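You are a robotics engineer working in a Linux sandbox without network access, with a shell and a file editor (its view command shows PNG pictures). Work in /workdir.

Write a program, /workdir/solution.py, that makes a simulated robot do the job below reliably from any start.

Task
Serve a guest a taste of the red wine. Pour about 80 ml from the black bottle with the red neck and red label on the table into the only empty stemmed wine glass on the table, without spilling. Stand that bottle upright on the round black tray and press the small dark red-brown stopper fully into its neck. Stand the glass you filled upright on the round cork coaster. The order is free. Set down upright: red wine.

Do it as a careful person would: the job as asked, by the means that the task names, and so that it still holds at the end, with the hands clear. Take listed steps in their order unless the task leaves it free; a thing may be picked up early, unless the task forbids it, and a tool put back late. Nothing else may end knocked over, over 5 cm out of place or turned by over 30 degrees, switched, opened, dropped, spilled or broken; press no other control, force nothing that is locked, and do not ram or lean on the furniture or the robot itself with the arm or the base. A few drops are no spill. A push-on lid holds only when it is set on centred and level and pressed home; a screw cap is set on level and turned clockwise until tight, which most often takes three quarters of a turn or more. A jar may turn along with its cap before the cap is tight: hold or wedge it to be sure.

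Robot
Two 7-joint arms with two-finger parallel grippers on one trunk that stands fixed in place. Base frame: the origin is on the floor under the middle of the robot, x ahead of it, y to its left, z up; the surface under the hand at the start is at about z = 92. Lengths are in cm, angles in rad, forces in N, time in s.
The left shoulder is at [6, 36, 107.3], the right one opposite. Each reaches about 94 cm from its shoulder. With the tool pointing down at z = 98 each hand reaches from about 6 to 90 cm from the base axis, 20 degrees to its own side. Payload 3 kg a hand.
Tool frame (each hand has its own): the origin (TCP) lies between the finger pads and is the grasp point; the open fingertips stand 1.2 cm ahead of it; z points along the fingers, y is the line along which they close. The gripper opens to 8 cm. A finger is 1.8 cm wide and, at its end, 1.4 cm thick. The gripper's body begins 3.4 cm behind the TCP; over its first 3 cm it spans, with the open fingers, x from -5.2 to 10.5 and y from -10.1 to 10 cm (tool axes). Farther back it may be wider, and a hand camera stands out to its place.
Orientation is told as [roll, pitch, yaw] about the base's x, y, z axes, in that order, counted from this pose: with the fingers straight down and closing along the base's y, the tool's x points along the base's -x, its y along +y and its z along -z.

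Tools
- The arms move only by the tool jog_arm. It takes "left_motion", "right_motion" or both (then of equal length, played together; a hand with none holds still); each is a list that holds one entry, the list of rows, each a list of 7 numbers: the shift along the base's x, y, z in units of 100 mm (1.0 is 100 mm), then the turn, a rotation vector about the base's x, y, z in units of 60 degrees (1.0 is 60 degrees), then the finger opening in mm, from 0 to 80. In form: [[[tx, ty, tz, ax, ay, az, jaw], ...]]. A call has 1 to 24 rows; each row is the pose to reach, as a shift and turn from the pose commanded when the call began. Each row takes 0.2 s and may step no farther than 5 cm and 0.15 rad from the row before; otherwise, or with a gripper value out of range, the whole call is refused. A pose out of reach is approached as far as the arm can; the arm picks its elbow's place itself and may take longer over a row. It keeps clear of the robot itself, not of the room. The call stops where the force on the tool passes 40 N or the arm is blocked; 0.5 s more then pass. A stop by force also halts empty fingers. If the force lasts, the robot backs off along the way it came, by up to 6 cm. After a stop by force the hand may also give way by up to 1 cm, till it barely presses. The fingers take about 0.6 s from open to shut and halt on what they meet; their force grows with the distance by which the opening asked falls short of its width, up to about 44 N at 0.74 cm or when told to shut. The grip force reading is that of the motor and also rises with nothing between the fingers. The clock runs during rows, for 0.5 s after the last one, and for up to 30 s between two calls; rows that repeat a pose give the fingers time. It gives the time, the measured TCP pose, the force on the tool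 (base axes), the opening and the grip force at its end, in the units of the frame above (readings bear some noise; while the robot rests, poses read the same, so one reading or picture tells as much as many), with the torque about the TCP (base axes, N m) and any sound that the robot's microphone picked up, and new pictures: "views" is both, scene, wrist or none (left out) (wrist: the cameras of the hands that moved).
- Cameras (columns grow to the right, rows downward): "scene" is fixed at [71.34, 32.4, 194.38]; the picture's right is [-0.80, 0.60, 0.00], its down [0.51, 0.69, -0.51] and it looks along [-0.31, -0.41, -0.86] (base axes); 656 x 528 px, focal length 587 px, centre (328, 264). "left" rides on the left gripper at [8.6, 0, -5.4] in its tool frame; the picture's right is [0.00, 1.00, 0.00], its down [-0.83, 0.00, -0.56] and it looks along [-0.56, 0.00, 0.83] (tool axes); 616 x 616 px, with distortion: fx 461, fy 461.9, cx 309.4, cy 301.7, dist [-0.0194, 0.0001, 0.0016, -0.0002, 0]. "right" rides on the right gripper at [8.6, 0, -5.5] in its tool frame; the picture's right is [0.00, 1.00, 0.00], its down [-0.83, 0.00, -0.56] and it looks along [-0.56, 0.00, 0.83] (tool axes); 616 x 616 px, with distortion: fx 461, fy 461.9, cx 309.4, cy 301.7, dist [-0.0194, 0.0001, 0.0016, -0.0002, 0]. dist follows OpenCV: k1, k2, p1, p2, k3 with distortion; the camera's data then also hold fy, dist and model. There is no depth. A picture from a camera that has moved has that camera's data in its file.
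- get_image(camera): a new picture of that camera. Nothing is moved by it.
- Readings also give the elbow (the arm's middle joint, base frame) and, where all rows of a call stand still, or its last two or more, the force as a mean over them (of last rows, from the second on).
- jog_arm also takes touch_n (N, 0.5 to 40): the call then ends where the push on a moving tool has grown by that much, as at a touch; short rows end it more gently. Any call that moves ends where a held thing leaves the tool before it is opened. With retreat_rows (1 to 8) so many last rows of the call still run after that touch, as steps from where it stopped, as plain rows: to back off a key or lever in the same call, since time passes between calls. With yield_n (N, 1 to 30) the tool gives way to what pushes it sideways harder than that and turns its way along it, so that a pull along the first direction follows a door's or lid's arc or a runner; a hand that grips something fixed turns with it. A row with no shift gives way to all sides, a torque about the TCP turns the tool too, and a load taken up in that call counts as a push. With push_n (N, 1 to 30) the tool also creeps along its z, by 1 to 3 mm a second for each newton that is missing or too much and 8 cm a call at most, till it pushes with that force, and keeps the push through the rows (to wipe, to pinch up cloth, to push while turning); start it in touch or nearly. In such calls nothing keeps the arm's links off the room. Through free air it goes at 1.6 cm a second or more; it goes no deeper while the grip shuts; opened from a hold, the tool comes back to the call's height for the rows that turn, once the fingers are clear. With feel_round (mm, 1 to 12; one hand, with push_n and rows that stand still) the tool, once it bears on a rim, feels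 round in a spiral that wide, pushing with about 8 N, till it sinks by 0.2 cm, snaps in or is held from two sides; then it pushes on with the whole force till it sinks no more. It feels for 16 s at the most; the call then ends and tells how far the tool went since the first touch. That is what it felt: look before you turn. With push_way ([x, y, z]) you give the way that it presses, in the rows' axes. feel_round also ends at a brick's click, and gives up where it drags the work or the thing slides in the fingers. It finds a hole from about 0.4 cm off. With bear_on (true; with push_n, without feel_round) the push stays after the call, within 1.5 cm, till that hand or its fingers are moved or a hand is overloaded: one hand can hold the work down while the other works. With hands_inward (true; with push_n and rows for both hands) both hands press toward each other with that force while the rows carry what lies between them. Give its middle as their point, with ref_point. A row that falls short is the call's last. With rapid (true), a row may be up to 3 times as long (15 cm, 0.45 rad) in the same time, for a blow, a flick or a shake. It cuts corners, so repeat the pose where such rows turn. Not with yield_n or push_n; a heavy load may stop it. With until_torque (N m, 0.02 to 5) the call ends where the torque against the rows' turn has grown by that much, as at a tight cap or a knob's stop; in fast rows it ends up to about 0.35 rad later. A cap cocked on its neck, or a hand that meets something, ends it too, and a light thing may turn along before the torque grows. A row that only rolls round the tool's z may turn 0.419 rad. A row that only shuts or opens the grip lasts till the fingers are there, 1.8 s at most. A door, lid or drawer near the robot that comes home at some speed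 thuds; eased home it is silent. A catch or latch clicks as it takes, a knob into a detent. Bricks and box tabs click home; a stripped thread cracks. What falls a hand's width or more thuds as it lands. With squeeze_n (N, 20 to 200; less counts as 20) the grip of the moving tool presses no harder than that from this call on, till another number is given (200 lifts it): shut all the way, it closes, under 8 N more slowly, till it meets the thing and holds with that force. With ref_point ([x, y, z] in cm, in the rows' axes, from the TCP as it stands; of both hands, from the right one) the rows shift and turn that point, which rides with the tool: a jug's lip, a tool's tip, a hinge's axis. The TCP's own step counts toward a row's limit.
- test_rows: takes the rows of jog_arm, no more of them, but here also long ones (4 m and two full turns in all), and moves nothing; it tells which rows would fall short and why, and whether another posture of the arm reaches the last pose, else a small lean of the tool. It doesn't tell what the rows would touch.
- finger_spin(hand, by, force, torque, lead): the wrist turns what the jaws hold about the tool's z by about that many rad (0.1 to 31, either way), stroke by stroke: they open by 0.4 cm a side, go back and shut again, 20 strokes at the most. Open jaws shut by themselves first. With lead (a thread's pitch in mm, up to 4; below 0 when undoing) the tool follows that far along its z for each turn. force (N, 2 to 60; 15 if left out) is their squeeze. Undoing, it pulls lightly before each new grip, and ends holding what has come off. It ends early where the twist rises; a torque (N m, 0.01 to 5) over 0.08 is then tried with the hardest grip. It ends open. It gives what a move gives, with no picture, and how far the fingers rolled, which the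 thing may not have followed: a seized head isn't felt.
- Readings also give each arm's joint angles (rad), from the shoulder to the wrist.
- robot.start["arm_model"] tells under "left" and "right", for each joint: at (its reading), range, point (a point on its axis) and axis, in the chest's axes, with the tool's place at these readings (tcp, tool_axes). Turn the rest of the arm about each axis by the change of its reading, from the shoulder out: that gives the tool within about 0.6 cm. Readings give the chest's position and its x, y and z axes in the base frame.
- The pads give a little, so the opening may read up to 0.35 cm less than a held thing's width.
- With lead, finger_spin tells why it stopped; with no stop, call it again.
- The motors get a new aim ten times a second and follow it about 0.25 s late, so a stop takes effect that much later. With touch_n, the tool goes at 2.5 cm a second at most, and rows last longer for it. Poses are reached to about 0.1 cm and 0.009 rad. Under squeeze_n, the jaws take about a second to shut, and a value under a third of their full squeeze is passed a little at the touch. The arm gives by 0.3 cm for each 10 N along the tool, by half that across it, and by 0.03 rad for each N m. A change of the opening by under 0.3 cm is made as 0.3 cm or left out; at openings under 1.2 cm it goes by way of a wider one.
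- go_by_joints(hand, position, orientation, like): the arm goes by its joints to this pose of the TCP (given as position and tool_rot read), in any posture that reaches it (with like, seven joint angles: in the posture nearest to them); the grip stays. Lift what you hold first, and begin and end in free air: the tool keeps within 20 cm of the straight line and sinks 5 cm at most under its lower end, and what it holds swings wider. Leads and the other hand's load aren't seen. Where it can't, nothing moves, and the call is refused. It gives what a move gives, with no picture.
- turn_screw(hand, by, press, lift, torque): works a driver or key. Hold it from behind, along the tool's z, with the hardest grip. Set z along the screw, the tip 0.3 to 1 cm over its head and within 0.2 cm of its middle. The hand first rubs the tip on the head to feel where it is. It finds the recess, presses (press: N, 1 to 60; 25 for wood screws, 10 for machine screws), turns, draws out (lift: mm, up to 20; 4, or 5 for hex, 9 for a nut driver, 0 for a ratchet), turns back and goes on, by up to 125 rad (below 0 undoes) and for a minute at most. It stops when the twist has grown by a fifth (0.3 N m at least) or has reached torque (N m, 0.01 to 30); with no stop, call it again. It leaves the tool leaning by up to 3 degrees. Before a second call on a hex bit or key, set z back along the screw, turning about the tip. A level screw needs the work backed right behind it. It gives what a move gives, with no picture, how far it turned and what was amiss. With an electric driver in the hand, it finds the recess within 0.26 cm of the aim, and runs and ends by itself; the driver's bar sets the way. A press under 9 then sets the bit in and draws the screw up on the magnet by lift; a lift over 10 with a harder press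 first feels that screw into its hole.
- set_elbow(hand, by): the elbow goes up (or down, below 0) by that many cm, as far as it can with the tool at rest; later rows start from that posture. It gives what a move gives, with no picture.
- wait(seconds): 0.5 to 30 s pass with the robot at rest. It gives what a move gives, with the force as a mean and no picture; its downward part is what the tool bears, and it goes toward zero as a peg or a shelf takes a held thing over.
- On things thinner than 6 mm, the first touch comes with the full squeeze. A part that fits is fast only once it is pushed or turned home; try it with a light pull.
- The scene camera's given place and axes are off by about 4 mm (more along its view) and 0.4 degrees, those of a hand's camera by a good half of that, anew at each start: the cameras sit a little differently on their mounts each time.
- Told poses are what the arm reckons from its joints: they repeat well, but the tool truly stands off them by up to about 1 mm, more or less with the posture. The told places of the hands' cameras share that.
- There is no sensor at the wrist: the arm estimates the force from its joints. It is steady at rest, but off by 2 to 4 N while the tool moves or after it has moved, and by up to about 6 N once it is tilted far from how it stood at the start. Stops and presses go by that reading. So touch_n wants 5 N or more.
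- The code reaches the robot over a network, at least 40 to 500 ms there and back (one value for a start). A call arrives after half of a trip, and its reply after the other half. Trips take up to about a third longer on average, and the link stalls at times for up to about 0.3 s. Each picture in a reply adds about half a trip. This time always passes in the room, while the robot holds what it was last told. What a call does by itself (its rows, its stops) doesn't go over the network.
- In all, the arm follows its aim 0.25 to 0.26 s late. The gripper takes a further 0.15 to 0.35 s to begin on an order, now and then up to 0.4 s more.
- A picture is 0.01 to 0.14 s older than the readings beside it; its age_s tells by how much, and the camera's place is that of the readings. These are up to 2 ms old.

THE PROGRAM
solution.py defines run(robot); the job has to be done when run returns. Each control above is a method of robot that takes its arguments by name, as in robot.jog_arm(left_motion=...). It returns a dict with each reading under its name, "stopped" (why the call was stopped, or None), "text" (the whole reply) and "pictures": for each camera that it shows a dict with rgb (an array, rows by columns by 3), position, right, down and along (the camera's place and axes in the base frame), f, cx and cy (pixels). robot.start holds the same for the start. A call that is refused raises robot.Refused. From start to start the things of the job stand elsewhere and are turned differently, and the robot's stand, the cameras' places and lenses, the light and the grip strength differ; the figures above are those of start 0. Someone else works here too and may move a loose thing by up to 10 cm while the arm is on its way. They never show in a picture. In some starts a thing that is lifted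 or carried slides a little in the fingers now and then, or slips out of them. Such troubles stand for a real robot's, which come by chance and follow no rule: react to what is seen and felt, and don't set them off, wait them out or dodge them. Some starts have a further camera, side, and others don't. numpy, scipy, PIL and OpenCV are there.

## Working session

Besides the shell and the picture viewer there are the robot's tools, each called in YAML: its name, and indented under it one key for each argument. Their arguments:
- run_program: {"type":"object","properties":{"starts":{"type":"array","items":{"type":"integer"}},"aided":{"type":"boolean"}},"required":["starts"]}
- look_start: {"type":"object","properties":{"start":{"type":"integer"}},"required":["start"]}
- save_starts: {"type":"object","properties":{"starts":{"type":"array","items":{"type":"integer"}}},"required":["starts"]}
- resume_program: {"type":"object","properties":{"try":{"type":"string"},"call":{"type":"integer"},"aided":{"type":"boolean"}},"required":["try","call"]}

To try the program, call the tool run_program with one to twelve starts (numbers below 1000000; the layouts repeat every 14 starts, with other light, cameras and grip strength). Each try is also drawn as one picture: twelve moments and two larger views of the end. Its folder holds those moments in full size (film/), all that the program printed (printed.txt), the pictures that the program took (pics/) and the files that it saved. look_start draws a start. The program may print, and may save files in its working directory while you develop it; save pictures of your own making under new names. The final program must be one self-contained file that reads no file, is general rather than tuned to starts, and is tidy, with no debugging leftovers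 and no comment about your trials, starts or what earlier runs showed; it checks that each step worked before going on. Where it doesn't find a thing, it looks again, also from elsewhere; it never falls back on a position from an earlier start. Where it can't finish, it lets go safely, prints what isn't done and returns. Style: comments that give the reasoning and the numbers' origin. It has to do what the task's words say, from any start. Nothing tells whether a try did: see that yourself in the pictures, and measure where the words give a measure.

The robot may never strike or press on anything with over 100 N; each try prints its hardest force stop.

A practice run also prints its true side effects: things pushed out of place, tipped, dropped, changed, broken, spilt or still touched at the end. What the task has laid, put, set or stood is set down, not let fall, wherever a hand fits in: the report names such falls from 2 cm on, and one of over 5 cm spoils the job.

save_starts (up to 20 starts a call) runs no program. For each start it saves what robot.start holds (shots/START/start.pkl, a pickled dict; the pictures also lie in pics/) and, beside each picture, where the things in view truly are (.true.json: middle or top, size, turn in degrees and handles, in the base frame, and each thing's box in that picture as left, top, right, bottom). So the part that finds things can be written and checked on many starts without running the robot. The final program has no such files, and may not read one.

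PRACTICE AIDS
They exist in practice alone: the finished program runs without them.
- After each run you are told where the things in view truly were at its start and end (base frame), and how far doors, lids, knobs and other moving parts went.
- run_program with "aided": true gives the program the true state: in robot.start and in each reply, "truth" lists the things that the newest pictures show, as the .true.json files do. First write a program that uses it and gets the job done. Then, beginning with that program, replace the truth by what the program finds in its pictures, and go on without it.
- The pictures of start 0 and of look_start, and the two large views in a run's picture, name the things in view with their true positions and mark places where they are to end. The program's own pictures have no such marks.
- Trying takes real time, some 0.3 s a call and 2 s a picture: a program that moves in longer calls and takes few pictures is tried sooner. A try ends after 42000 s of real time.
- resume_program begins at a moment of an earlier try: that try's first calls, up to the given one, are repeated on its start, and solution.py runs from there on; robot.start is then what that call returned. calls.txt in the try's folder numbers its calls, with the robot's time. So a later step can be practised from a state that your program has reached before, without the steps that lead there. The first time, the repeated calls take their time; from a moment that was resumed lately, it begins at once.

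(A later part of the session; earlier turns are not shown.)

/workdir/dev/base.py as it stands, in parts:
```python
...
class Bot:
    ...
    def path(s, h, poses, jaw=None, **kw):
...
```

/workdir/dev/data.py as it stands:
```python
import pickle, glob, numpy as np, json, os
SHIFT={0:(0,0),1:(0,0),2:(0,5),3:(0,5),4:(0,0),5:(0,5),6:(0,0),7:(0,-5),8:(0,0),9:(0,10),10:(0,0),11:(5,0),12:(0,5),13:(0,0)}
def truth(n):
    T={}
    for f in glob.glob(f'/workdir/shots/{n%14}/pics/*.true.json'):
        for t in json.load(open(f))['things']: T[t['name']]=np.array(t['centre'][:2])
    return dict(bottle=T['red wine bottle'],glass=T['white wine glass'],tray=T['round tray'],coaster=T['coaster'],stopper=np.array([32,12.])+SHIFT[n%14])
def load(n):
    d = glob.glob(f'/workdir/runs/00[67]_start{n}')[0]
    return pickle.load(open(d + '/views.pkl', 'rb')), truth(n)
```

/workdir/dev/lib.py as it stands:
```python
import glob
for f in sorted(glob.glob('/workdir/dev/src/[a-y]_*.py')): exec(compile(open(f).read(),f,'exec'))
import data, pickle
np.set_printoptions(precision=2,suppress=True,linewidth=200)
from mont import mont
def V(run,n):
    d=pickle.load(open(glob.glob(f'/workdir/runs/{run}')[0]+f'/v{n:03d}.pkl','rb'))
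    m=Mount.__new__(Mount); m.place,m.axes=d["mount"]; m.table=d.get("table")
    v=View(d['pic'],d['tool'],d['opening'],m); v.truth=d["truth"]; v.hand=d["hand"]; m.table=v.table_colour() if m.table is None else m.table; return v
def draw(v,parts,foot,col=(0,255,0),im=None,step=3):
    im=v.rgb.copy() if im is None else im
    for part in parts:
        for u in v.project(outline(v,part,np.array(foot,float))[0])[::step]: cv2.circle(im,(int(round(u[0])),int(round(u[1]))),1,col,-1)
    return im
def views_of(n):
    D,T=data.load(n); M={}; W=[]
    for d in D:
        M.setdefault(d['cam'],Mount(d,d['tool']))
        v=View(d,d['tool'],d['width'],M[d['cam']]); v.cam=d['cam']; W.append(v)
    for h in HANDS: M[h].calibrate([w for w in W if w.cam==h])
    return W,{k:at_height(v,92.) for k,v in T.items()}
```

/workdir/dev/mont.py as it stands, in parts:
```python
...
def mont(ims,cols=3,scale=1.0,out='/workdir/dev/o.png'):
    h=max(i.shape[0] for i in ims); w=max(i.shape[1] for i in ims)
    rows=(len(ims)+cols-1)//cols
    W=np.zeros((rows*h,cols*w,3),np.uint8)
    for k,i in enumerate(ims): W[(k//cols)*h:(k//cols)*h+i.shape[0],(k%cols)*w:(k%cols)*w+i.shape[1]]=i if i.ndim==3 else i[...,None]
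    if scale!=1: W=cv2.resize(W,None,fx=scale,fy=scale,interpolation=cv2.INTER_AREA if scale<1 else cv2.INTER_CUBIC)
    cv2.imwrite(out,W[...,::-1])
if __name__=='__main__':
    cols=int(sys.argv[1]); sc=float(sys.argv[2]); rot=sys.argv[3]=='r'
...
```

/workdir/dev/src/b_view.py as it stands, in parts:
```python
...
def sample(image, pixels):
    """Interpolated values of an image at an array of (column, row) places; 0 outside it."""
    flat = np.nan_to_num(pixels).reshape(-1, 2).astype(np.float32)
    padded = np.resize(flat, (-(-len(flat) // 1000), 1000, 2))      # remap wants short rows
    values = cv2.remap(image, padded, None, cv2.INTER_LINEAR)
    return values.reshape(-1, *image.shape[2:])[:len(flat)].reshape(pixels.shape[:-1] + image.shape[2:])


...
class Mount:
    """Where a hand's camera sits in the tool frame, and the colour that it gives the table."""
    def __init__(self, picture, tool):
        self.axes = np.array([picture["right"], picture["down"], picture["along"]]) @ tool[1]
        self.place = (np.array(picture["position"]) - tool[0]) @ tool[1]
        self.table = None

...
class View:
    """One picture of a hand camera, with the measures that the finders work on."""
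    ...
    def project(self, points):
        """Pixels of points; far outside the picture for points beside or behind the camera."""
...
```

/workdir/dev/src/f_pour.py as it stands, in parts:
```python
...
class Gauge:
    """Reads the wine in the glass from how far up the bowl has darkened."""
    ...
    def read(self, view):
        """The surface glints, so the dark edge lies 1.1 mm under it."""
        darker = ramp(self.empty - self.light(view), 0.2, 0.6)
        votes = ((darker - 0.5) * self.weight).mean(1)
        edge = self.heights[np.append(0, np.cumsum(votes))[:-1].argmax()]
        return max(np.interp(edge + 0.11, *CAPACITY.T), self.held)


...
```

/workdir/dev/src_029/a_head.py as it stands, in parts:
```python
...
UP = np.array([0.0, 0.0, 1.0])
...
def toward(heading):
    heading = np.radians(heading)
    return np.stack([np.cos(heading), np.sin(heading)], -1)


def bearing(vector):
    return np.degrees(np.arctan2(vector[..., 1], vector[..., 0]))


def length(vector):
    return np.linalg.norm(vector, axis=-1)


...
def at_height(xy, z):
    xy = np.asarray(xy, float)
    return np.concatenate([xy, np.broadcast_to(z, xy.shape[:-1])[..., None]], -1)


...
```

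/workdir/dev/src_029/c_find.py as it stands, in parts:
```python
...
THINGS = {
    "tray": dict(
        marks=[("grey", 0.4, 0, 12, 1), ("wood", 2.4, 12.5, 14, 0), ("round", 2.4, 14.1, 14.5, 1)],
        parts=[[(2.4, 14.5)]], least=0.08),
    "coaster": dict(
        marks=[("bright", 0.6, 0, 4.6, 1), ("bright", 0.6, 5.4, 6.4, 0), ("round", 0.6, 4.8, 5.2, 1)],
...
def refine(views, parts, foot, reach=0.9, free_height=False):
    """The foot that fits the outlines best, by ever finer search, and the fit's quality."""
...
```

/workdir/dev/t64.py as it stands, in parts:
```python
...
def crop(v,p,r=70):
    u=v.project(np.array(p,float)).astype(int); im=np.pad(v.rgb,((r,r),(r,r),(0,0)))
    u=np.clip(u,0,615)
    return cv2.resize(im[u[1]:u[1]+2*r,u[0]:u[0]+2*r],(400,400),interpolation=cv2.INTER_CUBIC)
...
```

View /workdir/runs/030_start65/film.png

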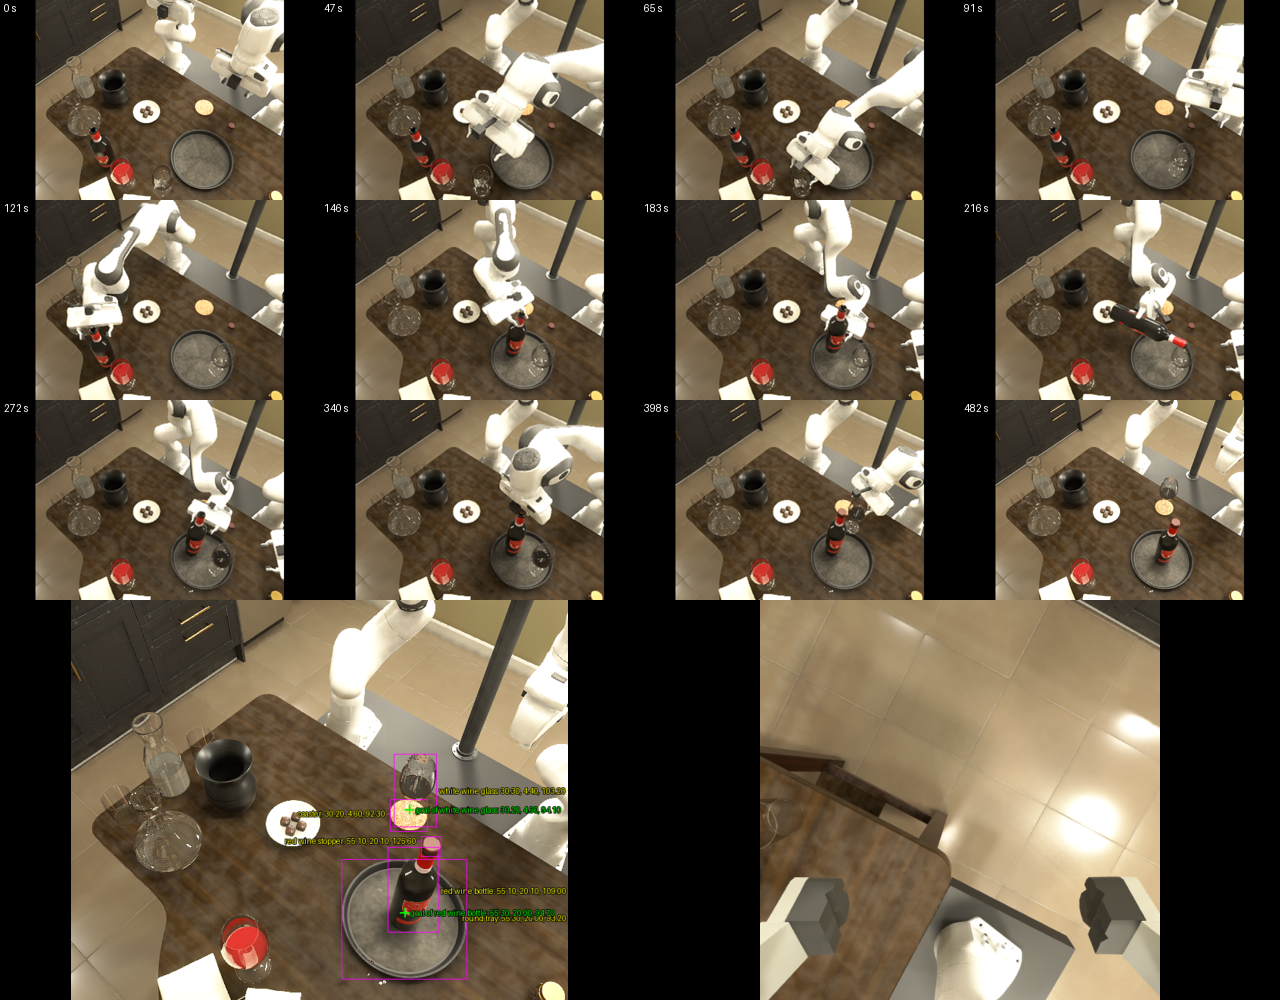

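```bash
cd /workdir/dev; cat > t70.py <<'E'
from lib import *
import json,sys,os
from PIL import Image
def load(f):
    j=json.load(open(f[:-4]+'.json')); j['rgb']=np.array(Image.open(f).convert('RGB')); return j
def view(j):
    # the tool from the told camera
    A=np.array([j['right'],j['down'],j['along']]); T=np.array([[0,1,0],[-.83,0,-.56],[-.56,0,.83]]); T/=length(T)[:,None]
    R=A.T@T; p=np.array(j['position'])-R@[8.6,0,-5.45]
    m=Mount(j,(p,R)); m.table=np.array([4.45,.2,.31]); return View(j,(p,R),8.0,m)
def levels(run):
    fs=[f for f in sorted(glob.glob(f'../runs/{run}/pics/*_left.png')) if abs(json.load(open(f[:-4]+'.json'))['along'][2])<.1 and json.load(open(f[:-4]+'.json'))['position'][2]<108]
    return fs
def foot(v):
    A=v.axes[2].copy(); A[2]=0; A/=length(A); f=v.eye+27*A; f[2]=92.4
    f=refine([v],THINGS['glass']['parts'],f,1.2,True)[0]; return refine([v],THINGS['glass']['parts'],f,.4,True)
def rect(v,t,label):
    across = at_height(toward(bearing(t - v.eye) + 90), 0.0)
    H=np.arange(14.5,9,-0.02); X=np.arange(-4.8,4.8,0.03)
    im=sample(v.rgb,v.project(t+H[:,None,None]*UP+X[None,:,None]*across)).copy()
    im=(255*(im/255.)**0.6).astype(np.uint8)
    for h,c in ((12.0,'65'),(12.35,'80'),(12.8,'100')):
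        r=int((14.5-h)/0.02); im[r,:45]=(0,255,0); im[r,-45:]=(0,255,0); cv2.putText(im,c,(2,r-1),0,.35,(0,255,0))
    cv2.putText(im,label,(60,15),0,.5,(0,255,255)); return im
if __name__=='__main__':
    ims=[]
    for run in sys.argv[1:]:
        fs=levels(run); W=[view(load(f)) for f in fs]
        # first flow picture follows the two checks at the dry tilt
        t,fit=foot(W[-len(W)+0]); 
        P=[json.load(open(f[:-4]+'.json'))['position'] for f in fs]
        k=[i for i in range(len(W)) if length(np.subtract(P[i],P[-1]))<.3]
        t,fit=foot(W[k[0]]); g=Gauge(W[k[min(2,len(k)-1)]],t,0)
        print(run,t,round(fit,2),' '.join(f'{g.read(W[i]):.0f}' for i in k))
        ims.append(rect(W[-1],t,run[4:]))
    mont(ims,4)
E
cat mont.py; python3 t70.py $(cd ../runs; ls -d 030_*); cp o.png o1.png; python3 - <<'E'
from PIL import Image
import glob
fs=sorted(glob.glob('/workdir/runs/030_start65/film/*.png')); print(fs)
o=Image.new('RGB',(1200,500))
for i,k in enumerate((7,11)):
    o.paste(Image.open(fs[k]).crop((300,240,480,400)).resize((600,500),Image.LANCZOS),(600*i,0))
o.save('/workdir/dev/o2.png')
E
```

```text
import sys,pickle,glob,cv2,numpy as np
def load(f):
    return pickle.load(open(f,'rb'))['rgb'] if f.endswith('.pkl') else cv2.imread(f)[...,::-1]
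def mont(ims,cols=3,scale=1.0,out='/workdir/dev/o.png'):
    h=max(i.shape[0] for i in ims); w=max(i.shape[1] for i in ims)
    rows=(len(ims)+cols-1)//cols
    W=np.zeros((rows*h,cols*w,3),np.uint8)
    for k,i in enumerate(ims): W[(k//cols)*h:(k//cols)*h+i.shape[0],(k%cols)*w:(k%cols)*w+i.shape[1]]=i if i.ndim==3 else i[...,None]
    if scale!=1: W=cv2.resize(W,None,fx=scale,fy=scale,interpolation=cv2.INTER_AREA if scale<1 else cv2.INTER_CUBIC)
    cv2.imwrite(out,W[...,::-1])
if __name__=='__main__':
    cols=int(sys.argv[1]); sc=float(sys.argv[2]); rot=sys.argv[3]=='r'
    ims=[load(f) for f in sys.argv[4:]]
    mont([np.ascontiguousarray(i[::-1,::-1]) if rot else i for i in ims],cols,sc)
030_start54 [51.22 21.83 92.44] 0.47 0 0 0 0 0 0 0 0 0 0 0 0 0 0 0 0 0 0 0 0 0 0 0 0 9 12 26 42 47 50 57 52 55 62 74 69 76 76
030_start55 [54.45 16.21 92.68] 0.38 0 0 0 0 0 0 0 0 0 0 0 0 0 0 0 0 0 0 0 15 18 34 30 27 27 31 45 45 54 61 55 57 64 64 73 83 81 81
030_start56 [51.04 10.3  92.35] 0.4 0 0 0 0 0 0 0 0 0 0 0 0 0 0 0 0 0 0 0 0 0 0 0 0 0 0 0 0 4 10 5 34 33 41 38 47 48 58 61 57 62 65 65 57 61 65 64 81 87 78 78
030_start57 [54.44 15.55 92.45] 0.4 0 0 0 0 0 0 0 0 0 0 0 0 0 0 0 0 0 0 0 0 0 0 0 4 12 20 24 30 40 50 40 41 40 47 62 55 57 67 67 73 80 76 76
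030_start58 [53.74 20.65 92.44] 0.43 0 0 0 0 0 0 0 0 0 0 0 0 0 0 0 0 0 0 0 0 0 0 0 0 0 0 0 0 3 10 21 17 28 29 47 44 55 52 58 51 55 51 64 62 64 65 76 67 81 78 78
030_start59 [54.03 20.73 92.59] 0.41 0 0 0 0 0 0 0 0 0 0 0 0 0 0 0 0 0 0 0 0 0 0 0 0 0 0 0 2 10 27 22 24 34 41 44 50 55 60 64 65 73 78 78 76
030_start60 [52.59 21.61 92.56] 0.47 0 0 0 0 0 0 0 0 0 0 0 0 0 0 0 0 3 21 31 54 51 69 73 71 73 85 73 73 74 74 73 73 73 73 85 74 73 74 85 87 76 76
030_start61 [53.76 19.98 92.69] 0.41 0 0 0 0 0 0 0 0 0 0 0 0 0 0 0 20 28 44 48 42 55 74 76 76
030_start62 [54.02 15.04 92.63] 0.41 0 0 0 0 0 0 0 0 0 0 0 0 0 0 0 0 0 0 0 0 0 0 0 0 0 0 0 4 4 16 17 22 29 37 37 44 41 50 45 57 62 57 60 73 71 76 80 81 81
030_start63 [62.99 15.92 92.54] 0.42 0 0 0 0 0 0 0 0 0 0 0 0 0 0 12 16 29 17 34 44 61 45 55 67 73 78 85 89 90 80 78 78 90 89 89 80 80
030_start64 [55.44  7.41 91.2 ] 0.36 0 0 0 0 0 0 0 0 0 0 0 0 0 0 0 0 0 0 0 0 0 0 89 97 122 106 118 128 136 138 138
030_start65 [55.46 27.4  92.51] 0.4 0 0 0 0 0 0 0 0 0 0 0 0 19 20 42 38 50 60 65 62 64 67 65 96 94 90
['/workdir/runs/030_start65/film/00_0s.png', '/workdir/runs/030_start65/film/01_47s.png', '/workdir/runs/030_start65/film/02_65s.png', '/workdir/runs/030_start65/film/03_91s.png', '/workdir/runs/030_start65/film/04_121s.png', '/workdir/runs/030_start65/film/05_146s.png', '/workdir/runs/030_start65/film/06_183s.png', '/workdir/runs/030_start65/film/07_216s.png', '/workdir/runs/030_start65/film/08_272s.png', '/workdir/runs/030_start65/film/09_340s.png', '/workdir/runs/030_start65/film/10_398s.png', '/workdir/runs/030_start65/film/11_482s.png']
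```

View /workdir/dev/o1.png

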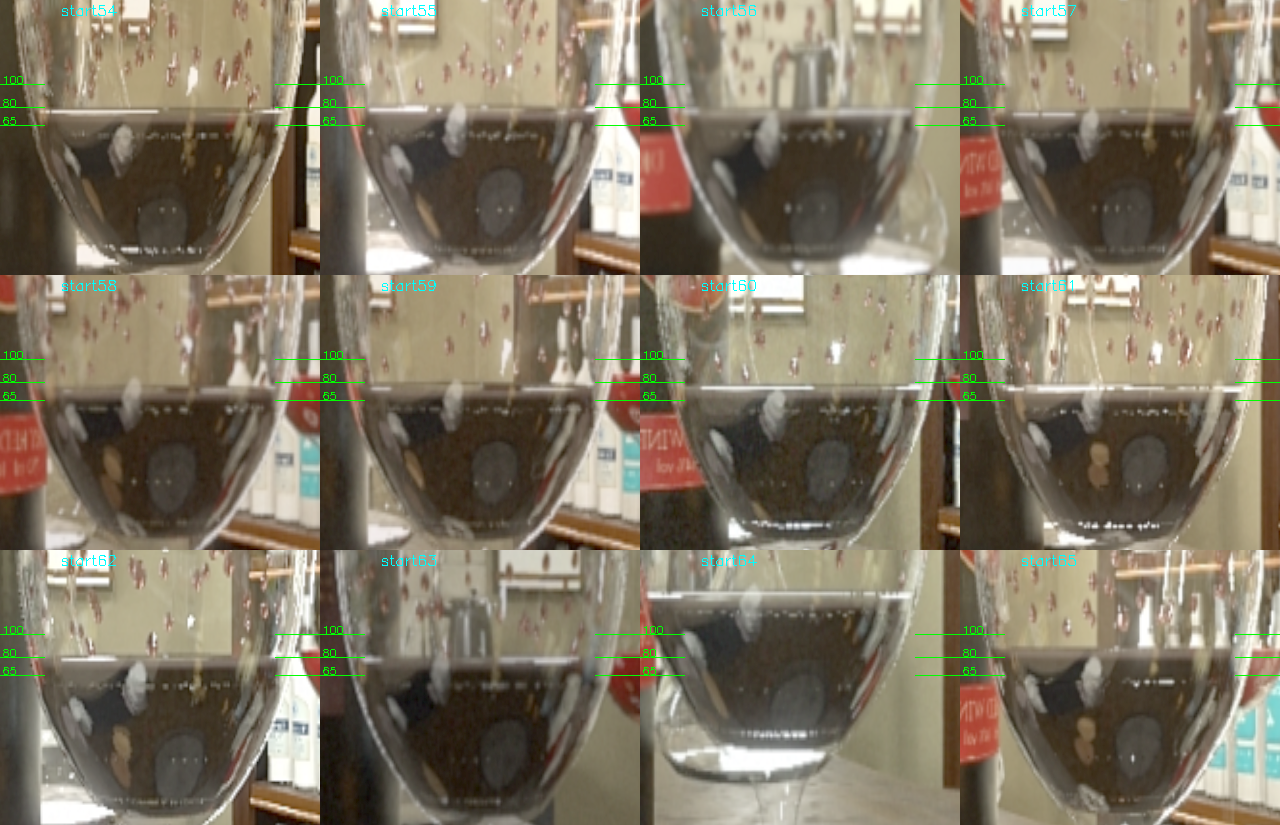

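View /workdir/dev/o2.png

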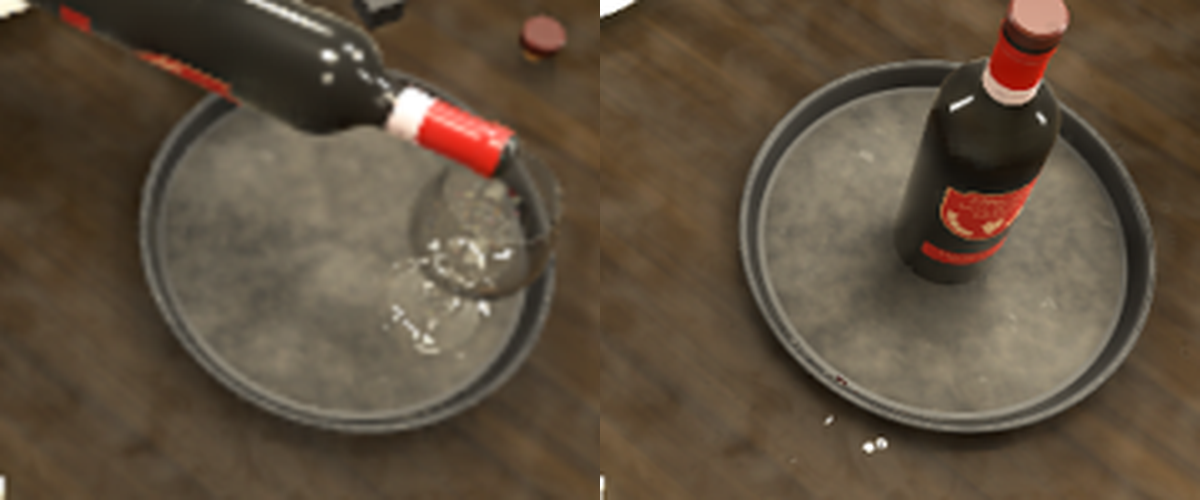

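```bash
cd /workdir/dev; cat > t71.py <<'E'
from t70 import *
def series(run):
    fs=levels(run); J=[load(f) for f in fs]; W=[view(j) for j in J]
    k=[i for i in range(len(W)) if length(np.subtract(J[i]['position'],J[-1]['position']))<.3]
    v=W[k[0]]; A=v.axes[2].copy(); A[2]=0; A/=length(A); f=v.eye+27*A; f[2]=92.5
    f=refine([v],THINGS['glass']['parts'],f,1.5)[0]; t,fit=refine([v],THINGS['glass']['parts'],f,.35,True)
    return [W[i] for i in k],t,fit
if __name__=='__main__':
    W,t,fit=series('030_start64'); g=Gauge(W[2],t,0); print(t,fit,[round(g.read(w)) for w in W])
    last=rect(W[-1],t,'start64')
    W,t,fit=series('030_start65'); g=Gauge(W[2],t,0); print(t,fit,[round(g.read(w)) for w in W])
    mont([rect(w,t,f'65 #{i} {g.read(w):.0f}') for i,w in list(enumerate(W))[-15:]]+[last],4,out='o1.png')
    mont([np.ascontiguousarray(w.rgb[::-1,::-1][40:420,170:450]) for w in W[-12:-2]],5,out='o2.png')
E
python3 t71.py
```

```text
[54.02  8.71 92.65] 0.35215125870179975 [0, 0, 0, 0, 0, 0, 0, 0, 0, 0, 0, 0, 0, 0, 3, 0, 10, 12, 12, 29, 40, 37, 38, 50, 60, 51, 62, 69, 71, 73, 73]
[55.49 27.3  92.52] 0.3996256552885435 [0, 0, 0, 0, 0, 0, 0, 0, 0, 0, 0, 0, 18, 19, 41, 37, 50, 60, 65, 62, 62, 65, 65, 96, 92, 90]
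```

View /workdir/dev/o1.png

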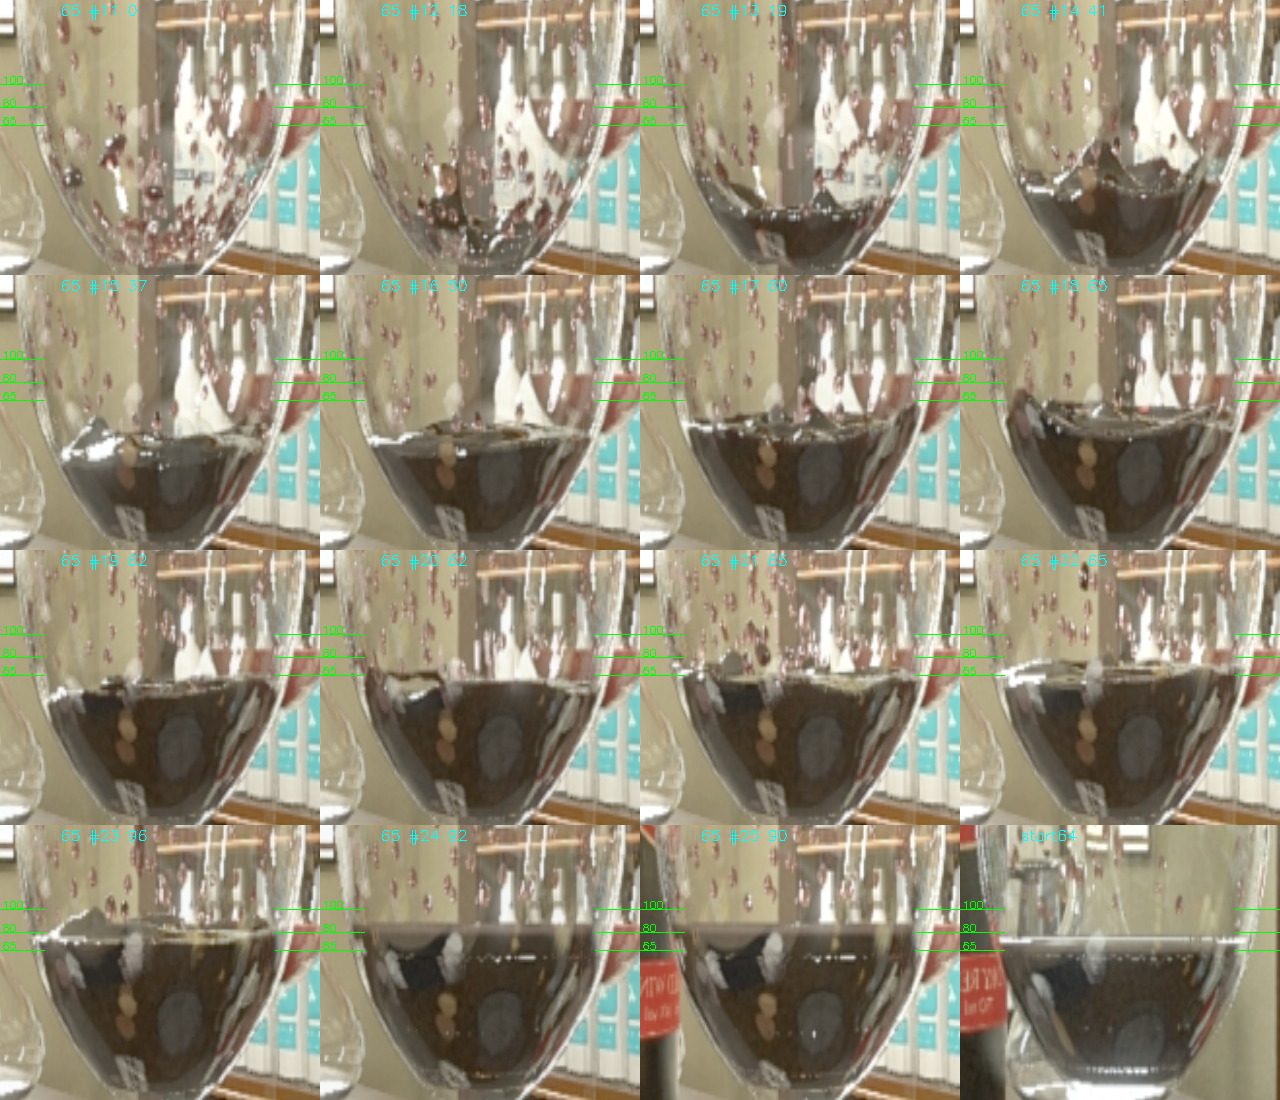

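View /workdir/dev/o2.png

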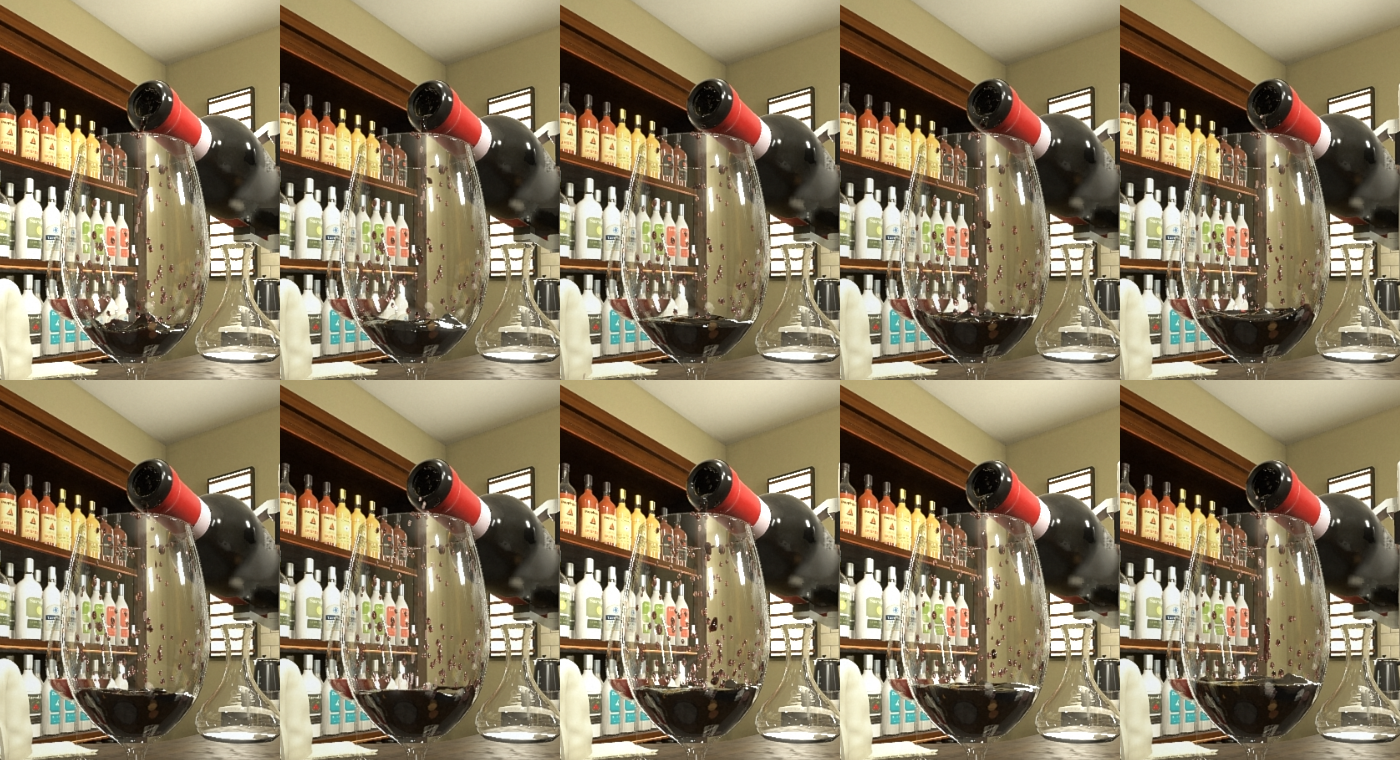

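```bash
cd /workdir/dev; cat > t72.py <<'E'
from t70 import *
import re
runs=sys.argv[1:]
mont([cv2.imread(f'../runs/{r}/film.png')[600:1000,70:570,::-1] for r in runs],3,out='o1.png')
ims=[]
for r in runs:
    # last right-hand picture in which the bottle's neck is near: the side view before it is moved to the tray's middle
    fs=[f for f in sorted(glob.glob(f'../runs/{r}/pics/*_right.png'))]
    fs=[f for f in fs if 126<json.load(open(f[:-4]+'.json'))['position'][2]<140][-3:]
    im=load(fs[0])['rgb'].copy(); cv2.putText(im,r[4:]+' '+os.path.basename(fs[0]),(10,30),0,.9,(0,255,255),2); ims.append(im)
mont(ims,4,.55,out='o2.png')
E
python3 t72.py $(cd ../runs; ls -d 030_*)
```

```text
(no output)
```

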